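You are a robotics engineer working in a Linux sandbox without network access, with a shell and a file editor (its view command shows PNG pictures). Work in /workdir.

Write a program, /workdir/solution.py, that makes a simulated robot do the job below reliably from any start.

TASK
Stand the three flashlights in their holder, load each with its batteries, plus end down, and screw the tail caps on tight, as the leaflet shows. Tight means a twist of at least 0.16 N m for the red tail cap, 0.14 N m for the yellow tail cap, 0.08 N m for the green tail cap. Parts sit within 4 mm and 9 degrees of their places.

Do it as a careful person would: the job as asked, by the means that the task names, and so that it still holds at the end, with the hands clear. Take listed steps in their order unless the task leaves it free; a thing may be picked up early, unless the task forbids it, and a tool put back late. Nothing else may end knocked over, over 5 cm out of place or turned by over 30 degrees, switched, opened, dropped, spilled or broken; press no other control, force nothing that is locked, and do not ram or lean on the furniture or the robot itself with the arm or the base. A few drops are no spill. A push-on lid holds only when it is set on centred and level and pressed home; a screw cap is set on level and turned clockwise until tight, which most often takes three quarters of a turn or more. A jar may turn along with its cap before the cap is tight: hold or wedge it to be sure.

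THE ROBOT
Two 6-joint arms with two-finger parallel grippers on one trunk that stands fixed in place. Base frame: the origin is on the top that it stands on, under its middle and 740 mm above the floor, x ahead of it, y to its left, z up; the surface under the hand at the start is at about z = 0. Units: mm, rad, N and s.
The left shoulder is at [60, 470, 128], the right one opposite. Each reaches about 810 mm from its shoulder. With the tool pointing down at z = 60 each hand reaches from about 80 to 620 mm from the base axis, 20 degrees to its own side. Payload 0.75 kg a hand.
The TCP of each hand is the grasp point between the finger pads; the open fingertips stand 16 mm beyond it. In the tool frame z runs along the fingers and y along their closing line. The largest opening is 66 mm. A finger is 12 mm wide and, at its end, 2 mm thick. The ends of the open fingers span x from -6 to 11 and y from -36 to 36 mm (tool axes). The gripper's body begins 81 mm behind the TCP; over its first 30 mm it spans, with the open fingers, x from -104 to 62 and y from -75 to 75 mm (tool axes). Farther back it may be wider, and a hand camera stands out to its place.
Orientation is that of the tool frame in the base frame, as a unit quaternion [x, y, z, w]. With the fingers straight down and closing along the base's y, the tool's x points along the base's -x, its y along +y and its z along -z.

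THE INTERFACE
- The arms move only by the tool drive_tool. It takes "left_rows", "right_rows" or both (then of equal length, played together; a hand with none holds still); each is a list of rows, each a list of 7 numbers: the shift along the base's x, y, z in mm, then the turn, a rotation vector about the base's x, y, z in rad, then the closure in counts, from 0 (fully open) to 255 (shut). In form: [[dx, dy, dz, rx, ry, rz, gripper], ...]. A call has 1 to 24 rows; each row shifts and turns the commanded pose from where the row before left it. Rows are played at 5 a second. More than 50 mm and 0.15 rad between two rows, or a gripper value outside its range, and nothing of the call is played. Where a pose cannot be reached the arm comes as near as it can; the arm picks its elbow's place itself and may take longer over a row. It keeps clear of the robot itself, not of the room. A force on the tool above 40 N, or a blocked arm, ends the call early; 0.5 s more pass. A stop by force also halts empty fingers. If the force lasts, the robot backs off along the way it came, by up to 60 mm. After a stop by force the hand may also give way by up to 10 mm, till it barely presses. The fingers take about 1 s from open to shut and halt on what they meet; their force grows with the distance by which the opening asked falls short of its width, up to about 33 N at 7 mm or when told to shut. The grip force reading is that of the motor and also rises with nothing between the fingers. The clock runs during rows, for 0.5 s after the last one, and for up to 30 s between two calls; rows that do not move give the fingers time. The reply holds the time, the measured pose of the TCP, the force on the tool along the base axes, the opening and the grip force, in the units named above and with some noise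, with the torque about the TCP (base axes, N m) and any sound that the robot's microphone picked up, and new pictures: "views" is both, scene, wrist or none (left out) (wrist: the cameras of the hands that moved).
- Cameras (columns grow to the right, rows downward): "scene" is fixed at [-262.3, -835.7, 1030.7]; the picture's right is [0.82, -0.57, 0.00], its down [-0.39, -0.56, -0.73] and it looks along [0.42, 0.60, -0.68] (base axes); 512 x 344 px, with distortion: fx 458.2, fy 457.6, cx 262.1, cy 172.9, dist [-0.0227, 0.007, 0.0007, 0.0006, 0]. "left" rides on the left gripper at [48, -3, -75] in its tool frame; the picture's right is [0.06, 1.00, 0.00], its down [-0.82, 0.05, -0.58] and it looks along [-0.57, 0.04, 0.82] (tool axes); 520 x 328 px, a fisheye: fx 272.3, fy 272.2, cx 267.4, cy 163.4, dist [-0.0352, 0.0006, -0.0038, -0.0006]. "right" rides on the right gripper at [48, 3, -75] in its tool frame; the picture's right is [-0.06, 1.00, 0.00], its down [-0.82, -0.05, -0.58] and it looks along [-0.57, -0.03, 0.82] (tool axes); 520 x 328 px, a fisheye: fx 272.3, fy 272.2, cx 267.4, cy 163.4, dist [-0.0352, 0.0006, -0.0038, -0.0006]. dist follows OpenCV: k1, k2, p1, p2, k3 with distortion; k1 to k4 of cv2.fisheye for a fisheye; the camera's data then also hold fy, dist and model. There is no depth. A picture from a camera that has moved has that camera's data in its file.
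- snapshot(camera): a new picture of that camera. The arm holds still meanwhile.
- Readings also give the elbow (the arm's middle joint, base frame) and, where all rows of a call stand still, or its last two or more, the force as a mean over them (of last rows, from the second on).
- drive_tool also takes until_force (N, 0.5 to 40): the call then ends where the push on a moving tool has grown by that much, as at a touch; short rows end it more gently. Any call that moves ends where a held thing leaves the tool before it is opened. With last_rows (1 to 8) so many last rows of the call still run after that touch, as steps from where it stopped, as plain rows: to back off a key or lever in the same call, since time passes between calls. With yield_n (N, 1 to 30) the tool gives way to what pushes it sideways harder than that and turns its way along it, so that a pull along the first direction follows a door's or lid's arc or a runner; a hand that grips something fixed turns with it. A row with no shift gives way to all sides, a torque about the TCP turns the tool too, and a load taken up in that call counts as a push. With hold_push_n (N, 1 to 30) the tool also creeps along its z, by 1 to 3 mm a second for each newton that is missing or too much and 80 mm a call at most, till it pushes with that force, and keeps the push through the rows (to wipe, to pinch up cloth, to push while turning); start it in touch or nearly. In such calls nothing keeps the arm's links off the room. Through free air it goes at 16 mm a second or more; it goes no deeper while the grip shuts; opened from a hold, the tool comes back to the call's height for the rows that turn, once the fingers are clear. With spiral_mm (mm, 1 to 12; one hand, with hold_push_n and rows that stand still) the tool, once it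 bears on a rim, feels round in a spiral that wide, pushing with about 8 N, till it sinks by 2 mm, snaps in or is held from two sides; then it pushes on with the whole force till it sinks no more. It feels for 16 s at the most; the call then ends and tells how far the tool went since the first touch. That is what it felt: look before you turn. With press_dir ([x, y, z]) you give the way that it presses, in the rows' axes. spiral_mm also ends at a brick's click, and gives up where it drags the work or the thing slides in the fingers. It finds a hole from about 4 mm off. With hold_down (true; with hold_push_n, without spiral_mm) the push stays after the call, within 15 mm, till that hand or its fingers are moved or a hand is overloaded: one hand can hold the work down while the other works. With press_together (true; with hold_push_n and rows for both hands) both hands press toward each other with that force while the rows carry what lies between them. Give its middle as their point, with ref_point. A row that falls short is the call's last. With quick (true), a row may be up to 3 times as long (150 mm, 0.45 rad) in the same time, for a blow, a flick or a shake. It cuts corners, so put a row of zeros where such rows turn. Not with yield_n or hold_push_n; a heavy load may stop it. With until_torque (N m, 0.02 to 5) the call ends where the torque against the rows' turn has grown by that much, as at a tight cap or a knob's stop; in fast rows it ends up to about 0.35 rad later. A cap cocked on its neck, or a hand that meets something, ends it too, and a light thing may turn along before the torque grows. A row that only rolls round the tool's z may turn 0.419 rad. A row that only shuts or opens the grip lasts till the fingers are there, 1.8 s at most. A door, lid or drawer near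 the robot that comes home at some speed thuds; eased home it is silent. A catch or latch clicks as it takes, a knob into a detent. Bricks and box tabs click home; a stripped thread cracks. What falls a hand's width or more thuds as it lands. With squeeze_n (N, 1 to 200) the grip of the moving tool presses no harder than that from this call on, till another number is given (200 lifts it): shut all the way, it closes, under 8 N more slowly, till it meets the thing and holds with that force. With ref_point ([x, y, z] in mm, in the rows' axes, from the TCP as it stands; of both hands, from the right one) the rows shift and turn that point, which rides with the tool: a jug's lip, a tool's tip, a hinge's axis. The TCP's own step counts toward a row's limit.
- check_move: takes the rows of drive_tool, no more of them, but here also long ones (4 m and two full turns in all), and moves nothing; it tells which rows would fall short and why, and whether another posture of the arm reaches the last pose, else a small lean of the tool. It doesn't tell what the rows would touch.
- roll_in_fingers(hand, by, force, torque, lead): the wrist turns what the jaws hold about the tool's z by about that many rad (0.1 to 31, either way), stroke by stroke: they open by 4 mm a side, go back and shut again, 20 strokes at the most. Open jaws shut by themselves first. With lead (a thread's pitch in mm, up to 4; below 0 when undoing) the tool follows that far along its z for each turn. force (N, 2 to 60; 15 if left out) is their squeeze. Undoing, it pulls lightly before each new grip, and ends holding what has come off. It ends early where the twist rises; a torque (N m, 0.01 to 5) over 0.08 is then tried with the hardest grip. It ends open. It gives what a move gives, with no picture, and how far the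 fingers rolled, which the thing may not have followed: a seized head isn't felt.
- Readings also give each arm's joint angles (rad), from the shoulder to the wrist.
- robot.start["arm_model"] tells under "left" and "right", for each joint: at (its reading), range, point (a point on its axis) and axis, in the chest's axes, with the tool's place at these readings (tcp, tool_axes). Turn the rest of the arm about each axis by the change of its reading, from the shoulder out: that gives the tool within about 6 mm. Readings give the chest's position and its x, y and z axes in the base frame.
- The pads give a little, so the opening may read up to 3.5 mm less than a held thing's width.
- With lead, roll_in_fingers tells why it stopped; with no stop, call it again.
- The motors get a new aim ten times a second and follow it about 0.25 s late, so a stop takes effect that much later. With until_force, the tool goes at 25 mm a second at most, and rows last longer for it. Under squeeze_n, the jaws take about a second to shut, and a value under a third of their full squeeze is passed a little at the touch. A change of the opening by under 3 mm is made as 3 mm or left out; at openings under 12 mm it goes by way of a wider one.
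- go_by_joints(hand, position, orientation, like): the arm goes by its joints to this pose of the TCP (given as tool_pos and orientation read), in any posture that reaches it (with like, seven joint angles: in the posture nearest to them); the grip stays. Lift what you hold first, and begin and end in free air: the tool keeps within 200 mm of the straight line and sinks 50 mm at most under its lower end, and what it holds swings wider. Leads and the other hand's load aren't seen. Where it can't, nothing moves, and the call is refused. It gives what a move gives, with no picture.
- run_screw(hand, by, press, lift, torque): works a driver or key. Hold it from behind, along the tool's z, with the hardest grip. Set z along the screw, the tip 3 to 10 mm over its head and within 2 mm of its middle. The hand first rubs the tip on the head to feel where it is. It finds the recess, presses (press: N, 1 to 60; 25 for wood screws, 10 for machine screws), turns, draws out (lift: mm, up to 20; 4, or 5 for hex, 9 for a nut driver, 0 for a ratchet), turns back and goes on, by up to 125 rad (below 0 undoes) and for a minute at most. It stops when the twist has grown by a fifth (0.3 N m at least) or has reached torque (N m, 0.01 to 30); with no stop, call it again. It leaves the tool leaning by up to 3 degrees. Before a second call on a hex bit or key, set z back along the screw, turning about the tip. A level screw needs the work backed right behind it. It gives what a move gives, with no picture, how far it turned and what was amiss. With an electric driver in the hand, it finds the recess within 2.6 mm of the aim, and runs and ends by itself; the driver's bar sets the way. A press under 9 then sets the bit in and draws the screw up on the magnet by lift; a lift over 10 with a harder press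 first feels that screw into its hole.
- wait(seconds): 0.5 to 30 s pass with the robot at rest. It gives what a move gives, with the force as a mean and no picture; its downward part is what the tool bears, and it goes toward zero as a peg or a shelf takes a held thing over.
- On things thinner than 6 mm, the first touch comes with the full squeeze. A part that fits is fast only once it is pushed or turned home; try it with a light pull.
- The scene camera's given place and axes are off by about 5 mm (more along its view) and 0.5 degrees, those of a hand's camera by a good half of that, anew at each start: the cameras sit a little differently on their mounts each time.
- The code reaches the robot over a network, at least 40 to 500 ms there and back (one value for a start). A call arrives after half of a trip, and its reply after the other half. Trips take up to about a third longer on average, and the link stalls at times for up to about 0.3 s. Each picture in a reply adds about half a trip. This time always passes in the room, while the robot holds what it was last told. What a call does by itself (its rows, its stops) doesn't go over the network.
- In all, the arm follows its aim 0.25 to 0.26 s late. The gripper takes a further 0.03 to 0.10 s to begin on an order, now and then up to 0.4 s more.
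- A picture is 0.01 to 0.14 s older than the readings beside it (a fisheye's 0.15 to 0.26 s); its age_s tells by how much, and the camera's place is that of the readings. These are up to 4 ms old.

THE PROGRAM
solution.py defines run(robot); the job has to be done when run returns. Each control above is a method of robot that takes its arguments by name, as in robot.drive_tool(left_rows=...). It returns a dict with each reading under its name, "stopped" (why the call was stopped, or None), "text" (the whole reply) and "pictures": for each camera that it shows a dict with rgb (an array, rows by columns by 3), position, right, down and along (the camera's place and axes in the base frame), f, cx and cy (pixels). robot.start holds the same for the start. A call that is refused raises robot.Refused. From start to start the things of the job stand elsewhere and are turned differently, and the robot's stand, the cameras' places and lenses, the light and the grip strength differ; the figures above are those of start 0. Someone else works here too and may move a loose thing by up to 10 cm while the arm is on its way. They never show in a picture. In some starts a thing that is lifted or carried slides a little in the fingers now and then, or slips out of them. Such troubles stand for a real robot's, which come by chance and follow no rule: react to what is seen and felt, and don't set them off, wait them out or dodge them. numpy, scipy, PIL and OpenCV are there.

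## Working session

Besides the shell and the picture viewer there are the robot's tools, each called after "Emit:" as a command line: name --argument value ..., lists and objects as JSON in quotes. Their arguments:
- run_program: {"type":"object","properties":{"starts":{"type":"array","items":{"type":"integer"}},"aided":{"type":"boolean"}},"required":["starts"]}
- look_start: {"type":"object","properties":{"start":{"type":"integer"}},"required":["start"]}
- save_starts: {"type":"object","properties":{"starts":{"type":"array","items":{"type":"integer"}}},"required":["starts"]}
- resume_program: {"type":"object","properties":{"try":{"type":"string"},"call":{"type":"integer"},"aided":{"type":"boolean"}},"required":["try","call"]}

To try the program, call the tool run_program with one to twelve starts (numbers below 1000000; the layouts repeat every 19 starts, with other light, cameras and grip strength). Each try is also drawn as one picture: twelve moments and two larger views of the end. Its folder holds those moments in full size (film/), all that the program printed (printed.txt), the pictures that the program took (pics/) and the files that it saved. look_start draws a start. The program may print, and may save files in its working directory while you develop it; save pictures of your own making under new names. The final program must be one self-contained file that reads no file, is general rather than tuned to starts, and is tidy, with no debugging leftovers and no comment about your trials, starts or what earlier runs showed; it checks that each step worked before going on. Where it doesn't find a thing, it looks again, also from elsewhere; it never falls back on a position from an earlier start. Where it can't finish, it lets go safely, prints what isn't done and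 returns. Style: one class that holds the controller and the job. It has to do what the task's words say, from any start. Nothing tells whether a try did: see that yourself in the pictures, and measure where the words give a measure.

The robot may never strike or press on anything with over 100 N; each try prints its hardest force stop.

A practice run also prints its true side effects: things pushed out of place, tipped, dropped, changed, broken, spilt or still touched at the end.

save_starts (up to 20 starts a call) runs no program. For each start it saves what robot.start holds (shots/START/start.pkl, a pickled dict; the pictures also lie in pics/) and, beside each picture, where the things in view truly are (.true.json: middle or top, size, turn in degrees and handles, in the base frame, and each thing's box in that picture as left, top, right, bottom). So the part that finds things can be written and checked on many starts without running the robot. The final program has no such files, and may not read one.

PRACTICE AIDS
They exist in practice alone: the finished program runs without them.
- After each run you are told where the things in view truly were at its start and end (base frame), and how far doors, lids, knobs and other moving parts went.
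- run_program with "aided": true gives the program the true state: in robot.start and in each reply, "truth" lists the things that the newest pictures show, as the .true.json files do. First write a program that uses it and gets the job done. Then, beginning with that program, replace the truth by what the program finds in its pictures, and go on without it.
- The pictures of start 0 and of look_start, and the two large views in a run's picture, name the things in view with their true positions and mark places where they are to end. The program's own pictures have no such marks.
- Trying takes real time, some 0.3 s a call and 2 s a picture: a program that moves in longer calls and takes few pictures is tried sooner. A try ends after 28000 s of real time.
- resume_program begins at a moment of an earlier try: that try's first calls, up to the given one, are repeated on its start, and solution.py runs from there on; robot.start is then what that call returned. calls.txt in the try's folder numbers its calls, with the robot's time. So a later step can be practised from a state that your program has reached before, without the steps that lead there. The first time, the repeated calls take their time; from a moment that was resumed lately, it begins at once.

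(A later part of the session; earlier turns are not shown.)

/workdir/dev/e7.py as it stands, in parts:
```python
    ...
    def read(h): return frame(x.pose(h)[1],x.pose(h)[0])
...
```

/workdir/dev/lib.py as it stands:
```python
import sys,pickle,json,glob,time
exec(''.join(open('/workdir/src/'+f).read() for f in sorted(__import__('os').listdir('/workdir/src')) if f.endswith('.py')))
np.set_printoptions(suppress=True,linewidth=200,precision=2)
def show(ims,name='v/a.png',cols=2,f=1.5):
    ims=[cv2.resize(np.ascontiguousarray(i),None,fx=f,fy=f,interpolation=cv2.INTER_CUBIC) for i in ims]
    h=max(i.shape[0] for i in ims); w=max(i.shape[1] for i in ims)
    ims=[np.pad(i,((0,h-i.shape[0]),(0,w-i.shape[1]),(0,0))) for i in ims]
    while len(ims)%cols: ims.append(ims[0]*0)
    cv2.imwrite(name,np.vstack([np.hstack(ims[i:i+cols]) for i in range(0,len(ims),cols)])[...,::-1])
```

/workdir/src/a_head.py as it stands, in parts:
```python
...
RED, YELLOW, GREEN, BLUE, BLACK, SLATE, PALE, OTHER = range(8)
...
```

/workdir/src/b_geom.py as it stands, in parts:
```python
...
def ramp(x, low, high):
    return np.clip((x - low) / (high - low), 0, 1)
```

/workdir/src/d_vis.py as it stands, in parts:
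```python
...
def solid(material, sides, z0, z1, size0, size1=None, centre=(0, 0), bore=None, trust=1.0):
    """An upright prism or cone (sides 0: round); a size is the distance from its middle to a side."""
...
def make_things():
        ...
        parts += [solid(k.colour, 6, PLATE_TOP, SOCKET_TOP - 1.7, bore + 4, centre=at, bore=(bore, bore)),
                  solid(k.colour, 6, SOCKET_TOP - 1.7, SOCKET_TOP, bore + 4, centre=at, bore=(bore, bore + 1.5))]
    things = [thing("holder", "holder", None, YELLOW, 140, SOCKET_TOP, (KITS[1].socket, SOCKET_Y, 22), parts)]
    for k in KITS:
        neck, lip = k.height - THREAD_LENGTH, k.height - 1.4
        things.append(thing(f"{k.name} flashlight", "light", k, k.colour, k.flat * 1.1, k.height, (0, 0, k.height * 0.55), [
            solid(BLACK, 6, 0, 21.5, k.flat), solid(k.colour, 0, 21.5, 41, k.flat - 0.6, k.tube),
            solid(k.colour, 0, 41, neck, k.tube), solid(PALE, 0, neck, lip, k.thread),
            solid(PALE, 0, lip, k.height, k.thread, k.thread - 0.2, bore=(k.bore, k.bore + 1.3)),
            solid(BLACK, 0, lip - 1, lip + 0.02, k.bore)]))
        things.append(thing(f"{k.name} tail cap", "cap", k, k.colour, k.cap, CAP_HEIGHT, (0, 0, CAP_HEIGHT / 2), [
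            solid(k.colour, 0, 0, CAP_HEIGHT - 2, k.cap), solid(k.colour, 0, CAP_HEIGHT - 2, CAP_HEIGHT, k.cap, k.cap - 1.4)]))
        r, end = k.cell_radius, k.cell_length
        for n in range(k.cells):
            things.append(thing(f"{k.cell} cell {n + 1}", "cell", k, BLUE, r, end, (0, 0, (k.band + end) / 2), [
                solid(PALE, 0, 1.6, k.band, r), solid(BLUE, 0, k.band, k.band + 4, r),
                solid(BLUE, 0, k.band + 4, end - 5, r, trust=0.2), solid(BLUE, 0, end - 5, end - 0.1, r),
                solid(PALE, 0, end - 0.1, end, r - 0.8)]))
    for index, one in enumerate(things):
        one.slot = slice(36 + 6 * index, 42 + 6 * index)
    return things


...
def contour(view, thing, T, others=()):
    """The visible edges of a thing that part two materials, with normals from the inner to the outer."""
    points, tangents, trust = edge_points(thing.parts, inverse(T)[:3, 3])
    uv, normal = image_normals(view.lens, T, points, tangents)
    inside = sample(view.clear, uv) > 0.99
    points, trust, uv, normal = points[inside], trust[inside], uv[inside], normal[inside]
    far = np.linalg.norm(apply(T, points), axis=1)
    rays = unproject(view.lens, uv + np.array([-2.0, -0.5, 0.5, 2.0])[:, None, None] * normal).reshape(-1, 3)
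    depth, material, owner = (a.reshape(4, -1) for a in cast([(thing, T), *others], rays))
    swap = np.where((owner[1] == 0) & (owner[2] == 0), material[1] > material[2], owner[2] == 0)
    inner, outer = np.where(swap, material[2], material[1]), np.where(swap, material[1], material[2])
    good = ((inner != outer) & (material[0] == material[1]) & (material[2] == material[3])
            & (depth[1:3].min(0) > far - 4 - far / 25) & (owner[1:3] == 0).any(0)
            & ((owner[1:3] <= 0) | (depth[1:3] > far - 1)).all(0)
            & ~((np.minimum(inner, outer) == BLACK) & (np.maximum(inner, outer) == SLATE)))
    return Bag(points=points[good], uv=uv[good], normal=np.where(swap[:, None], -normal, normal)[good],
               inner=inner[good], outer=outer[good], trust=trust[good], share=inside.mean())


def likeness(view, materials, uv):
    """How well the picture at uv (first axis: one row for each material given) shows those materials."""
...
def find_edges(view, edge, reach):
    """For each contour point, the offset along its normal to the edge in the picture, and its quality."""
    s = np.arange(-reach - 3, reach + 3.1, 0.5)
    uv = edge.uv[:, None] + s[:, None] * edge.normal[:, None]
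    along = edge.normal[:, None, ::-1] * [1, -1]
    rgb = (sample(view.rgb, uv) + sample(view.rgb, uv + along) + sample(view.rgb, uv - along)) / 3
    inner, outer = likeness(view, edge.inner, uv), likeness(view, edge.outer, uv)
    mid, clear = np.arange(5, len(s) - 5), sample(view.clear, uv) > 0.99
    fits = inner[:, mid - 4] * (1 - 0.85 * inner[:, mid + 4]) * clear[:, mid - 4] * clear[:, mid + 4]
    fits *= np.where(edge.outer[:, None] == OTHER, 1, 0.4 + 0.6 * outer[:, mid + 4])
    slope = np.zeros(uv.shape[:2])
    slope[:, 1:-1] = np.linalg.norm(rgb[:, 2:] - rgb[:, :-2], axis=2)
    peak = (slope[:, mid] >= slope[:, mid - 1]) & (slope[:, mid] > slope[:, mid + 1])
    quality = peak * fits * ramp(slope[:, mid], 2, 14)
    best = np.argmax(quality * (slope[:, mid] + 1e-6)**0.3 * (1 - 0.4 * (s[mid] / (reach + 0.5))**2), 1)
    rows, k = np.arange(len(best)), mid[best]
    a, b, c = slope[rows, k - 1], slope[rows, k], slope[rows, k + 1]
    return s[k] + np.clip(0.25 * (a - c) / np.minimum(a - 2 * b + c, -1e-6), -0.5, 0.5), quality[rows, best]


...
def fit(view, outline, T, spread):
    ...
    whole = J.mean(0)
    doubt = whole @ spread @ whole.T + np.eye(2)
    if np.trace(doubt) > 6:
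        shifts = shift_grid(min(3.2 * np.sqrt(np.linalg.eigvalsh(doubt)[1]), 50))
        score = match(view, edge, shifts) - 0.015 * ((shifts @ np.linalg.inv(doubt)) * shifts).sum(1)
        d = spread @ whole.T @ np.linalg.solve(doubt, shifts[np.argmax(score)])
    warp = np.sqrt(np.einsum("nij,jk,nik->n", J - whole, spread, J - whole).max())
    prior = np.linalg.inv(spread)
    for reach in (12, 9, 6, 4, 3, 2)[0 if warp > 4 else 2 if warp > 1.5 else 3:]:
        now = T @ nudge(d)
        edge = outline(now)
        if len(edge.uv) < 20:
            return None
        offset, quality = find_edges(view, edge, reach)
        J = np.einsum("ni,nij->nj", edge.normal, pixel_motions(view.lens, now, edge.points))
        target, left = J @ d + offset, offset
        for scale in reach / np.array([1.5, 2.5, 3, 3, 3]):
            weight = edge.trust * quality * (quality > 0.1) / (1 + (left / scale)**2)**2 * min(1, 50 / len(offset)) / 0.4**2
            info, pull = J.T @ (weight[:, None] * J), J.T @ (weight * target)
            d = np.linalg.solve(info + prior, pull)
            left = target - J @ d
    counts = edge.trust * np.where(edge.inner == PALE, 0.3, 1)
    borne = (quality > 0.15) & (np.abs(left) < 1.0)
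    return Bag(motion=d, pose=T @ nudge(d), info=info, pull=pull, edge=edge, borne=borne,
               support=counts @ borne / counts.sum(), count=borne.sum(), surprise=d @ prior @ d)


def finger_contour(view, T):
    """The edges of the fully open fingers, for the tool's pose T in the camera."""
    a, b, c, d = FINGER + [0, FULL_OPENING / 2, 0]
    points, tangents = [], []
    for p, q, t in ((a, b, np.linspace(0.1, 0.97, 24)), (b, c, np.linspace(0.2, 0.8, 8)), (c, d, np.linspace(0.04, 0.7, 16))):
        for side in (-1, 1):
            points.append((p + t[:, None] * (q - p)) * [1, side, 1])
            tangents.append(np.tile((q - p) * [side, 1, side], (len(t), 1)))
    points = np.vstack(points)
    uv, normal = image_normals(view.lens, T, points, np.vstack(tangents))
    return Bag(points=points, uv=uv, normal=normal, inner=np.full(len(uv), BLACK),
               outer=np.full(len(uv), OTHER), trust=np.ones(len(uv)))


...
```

View /workdir/v/a.png

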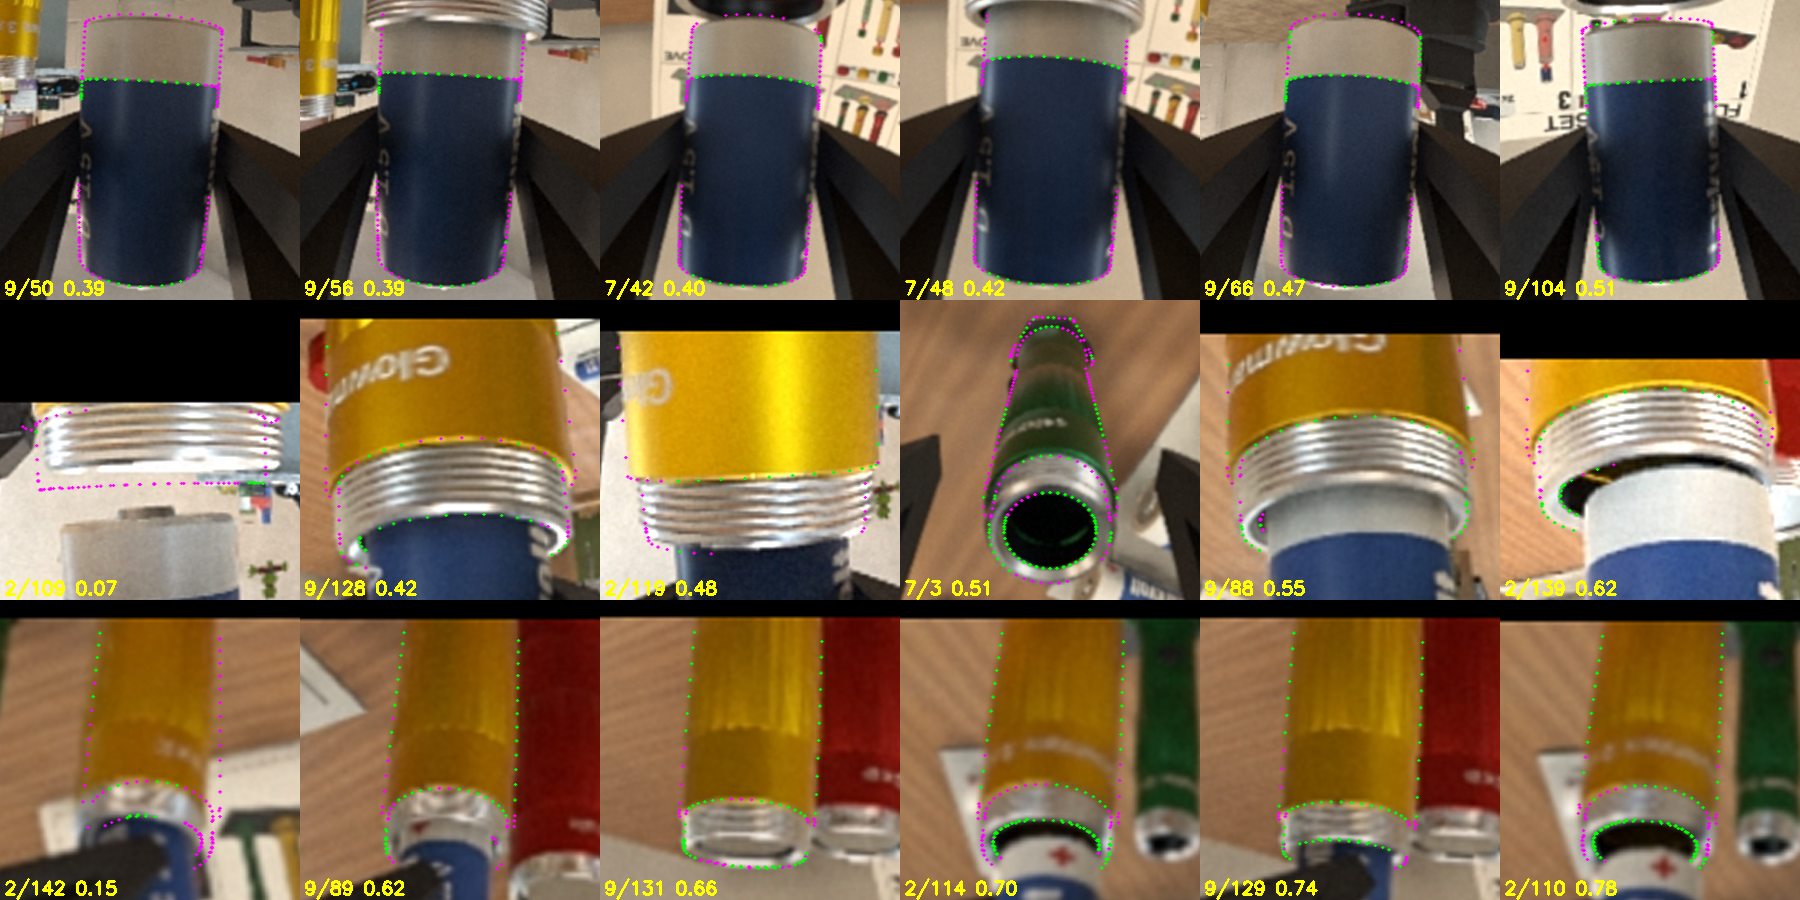

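```bash
cd /workdir && cat > dev/ed.py <<'E'
def sub(path, old, new):
    path='/workdir/src/'+path; s=open(path).read(); assert s.count(old)==1,(path,s.count(old),old); open(path,'w').write(s.replace(old,new))
def between(path, a, b, new):
    path='/workdir/src/'+path; s=open(path).read(); i=s.index(a); j=len(s) if b is None else s.index(b,i+1); open(path,'w').write(s[:i]+new+s[j:])
E
cd dev && python - <<'E'
from ed import *
sub('d_vis.py','''               inner=inner[good], outer=outer[good], trust=trust[good], share=inside.mean())''','''               inner=inner[good], outer=outer[good], trust=trust[good], near=ramp(far[good], 260, 150), share=inside.mean())''')
sub('d_vis.py','''               outer=np.full(len(uv), OTHER), trust=np.ones(len(uv)))''','''               outer=np.full(len(uv), OTHER), trust=np.ones(len(uv)), near=np.zeros(len(uv)))''')
sub('d_vis.py','''    """For each contour point, the offset along its normal to the edge in the picture, and its quality."""
''','''    """For each contour point, the offset along its normal to the edge in the picture, and its quality.

    From near by, shiny outlines mirror the room, so there an edge counts even without the right colours.
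    """
''')
sub('d_vis.py','''    fits = inner[:, mid - 4] * (1 - 0.85 * inner[:, mid + 4]) * clear[:, mid - 4] * clear[:, mid + 4]
    fits *= np.where(edge.outer[:, None] == OTHER, 1, 0.4 + 0.6 * outer[:, mid + 4])
''','''    near, pale = edge.near[:, None], edge.inner[:, None] == PALE
    deep = likeness(view, edge.inner, uv[:, mid] - 5 * edge.normal[:, None])
    fits = np.maximum(inner[:, mid - 4], near * deep) * (1 - 0.85 * inner[:, mid + 4])
    fits *= np.where(edge.outer[:, None] == OTHER, 1, 0.4 + 0.6 * outer[:, mid + 4])
    fits = np.maximum(fits, near * np.where(pale, 0.5, 0.4 * (1 - inner[:, mid + 4]))) * clear[:, mid - 4] * clear[:, mid + 4]
''')
E
python bench.py cell,own light,near cell,near
```

```text
('cell', 'far') 20 sup 5/25/50% [0.62 0.76 0.84] pert [0.63 0.76 0.83] lat 50/90/98 [0.02 0.05 3.45] depth [0.03 0.17]
('cell', 'held') 59 sup 5/25/50% [0.57 0.73 0.8 ] pert [0.58 0.73 0.79] lat 50/90/98 [0.02 0.09 0.58] depth [0.06 0.4 ]
('cell', 'near') 10 sup 5/25/50% [0.75 0.77 0.8 ] pert [0.74 0.79 0.81] lat 50/90/98 [0.02 0.06 0.16] depth [0.01 0.38]
('cell', 'own') 69 sup 5/25/50% [0.54 0.8  0.86] pert [0.49 0.78 0.84] lat 50/90/98 [0.01 1.61 2.34] depth [0.02 0.6 ]
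('holder', 'far') 57 sup 5/25/50% [0.57 0.72 0.79] pert [0.57 0.72 0.79] lat 50/90/98 [0.03 0.11 0.17] depth [0.14 0.48]
('light', 'far') 91 sup 5/25/50% [0.63 0.75 0.84] pert [0.62 0.76 0.83] lat 50/90/98 [0.02 0.08 0.35] depth [0.25 1.09]
('light', 'near') 98 sup 5/25/50% [0.54 0.66 0.78] pert [0.53 0.66 0.76] lat 50/90/98 [0.02 0.35 2.49] depth [0.07 1.  ]
('light', 'own') 78 sup 5/25/50% [0.67 0.73 0.77] pert [0.57 0.72 0.77] lat 50/90/98 [0.02 0.63 1.  ] depth [0.03 0.75]
```

View /workdir/v/a.png

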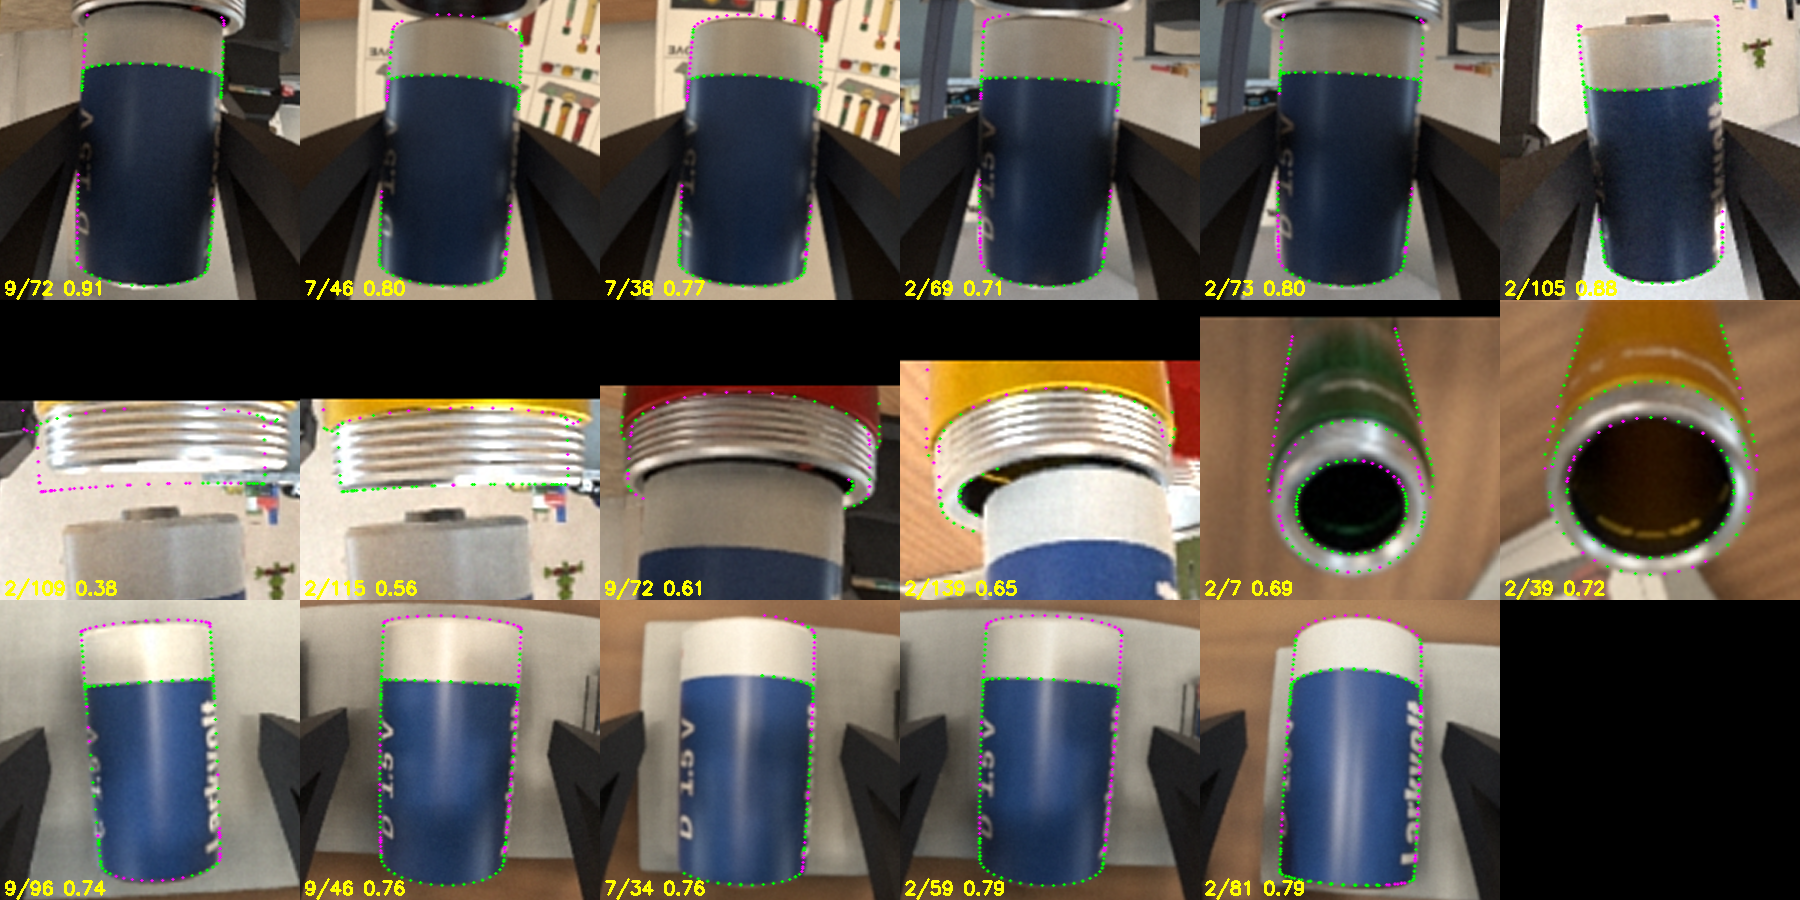

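```bash
cd /workdir/dev && python - <<'E'
from ed import *
sub('d_vis.py','''    for reach in (12, 9, 6, 4, 3, 2)[0 if warp > 4 else 2 if warp > 1.5 else 3:]:''','''    warp += 0.7 * np.sqrt(np.trace(doubt)) * edge.near.mean()
    for reach in (12, 9, 6, 4, 3, 2)[0 if warp > 5 else 1 if warp > 3 else 2 if warp > 1.5 else 3:]:''')
sub('d_vis.py','solid(PALE, 0, 1.6, k.band, r)','solid(PALE, 0, 2.3, k.band, r)')
sub('d_vis.py','k.thread, k.thread - 0.2, bore','k.thread, k.thread - 0.8, bore')
sub('d_vis.py','count=borne.sum(),','count=(borne & (edge.inner != PALE)).sum(),')
E
python bench.py cell,own light,near light,own
```

```text
('cell', 'far') 21 sup 5/25/50% [0.32 0.76 0.85] pert [0.64 0.76 0.85] lat 50/90/98 [0.02 0.31 4.05] depth [0.04 0.46]
('cell', 'held') 59 sup 5/25/50% [0.55 0.73 0.79] pert [0.55 0.73 0.8 ] lat 50/90/98 [0.02 0.06 0.27] depth [0.05 0.26]
('cell', 'near') 10 sup 5/25/50% [0.79 0.83 0.84] pert [0.79 0.83 0.83] lat 50/90/98 [0.01 0.05 0.17] depth [0.01 0.04]
('cell', 'own') 69 sup 5/25/50% [0.75 0.85 0.88] pert [0.73 0.86 0.88] lat 50/90/98 [0.01 0.09 0.21] depth [0.01 0.06]
('holder', 'far') 57 sup 5/25/50% [0.57 0.72 0.79] pert [0.57 0.71 0.79] lat 50/90/98 [0.03 0.11 0.15] depth [0.13 0.47]
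('light', 'far') 91 sup 5/25/50% [0.61 0.74 0.84] pert [0.61 0.75 0.84] lat 50/90/98 [0.03 0.08 0.32] depth [0.29 1.04]
('light', 'near') 98 sup 5/25/50% [0.51 0.64 0.75] pert [0.47 0.63 0.76] lat 50/90/98 [0.02 0.2  1.92] depth [0.08 0.85]
('light', 'own') 78 sup 5/25/50% [0.56 0.71 0.76] pert [0.54 0.71 0.76] lat 50/90/98 [0.02 0.1  1.15] depth [0.03 0.18]
```

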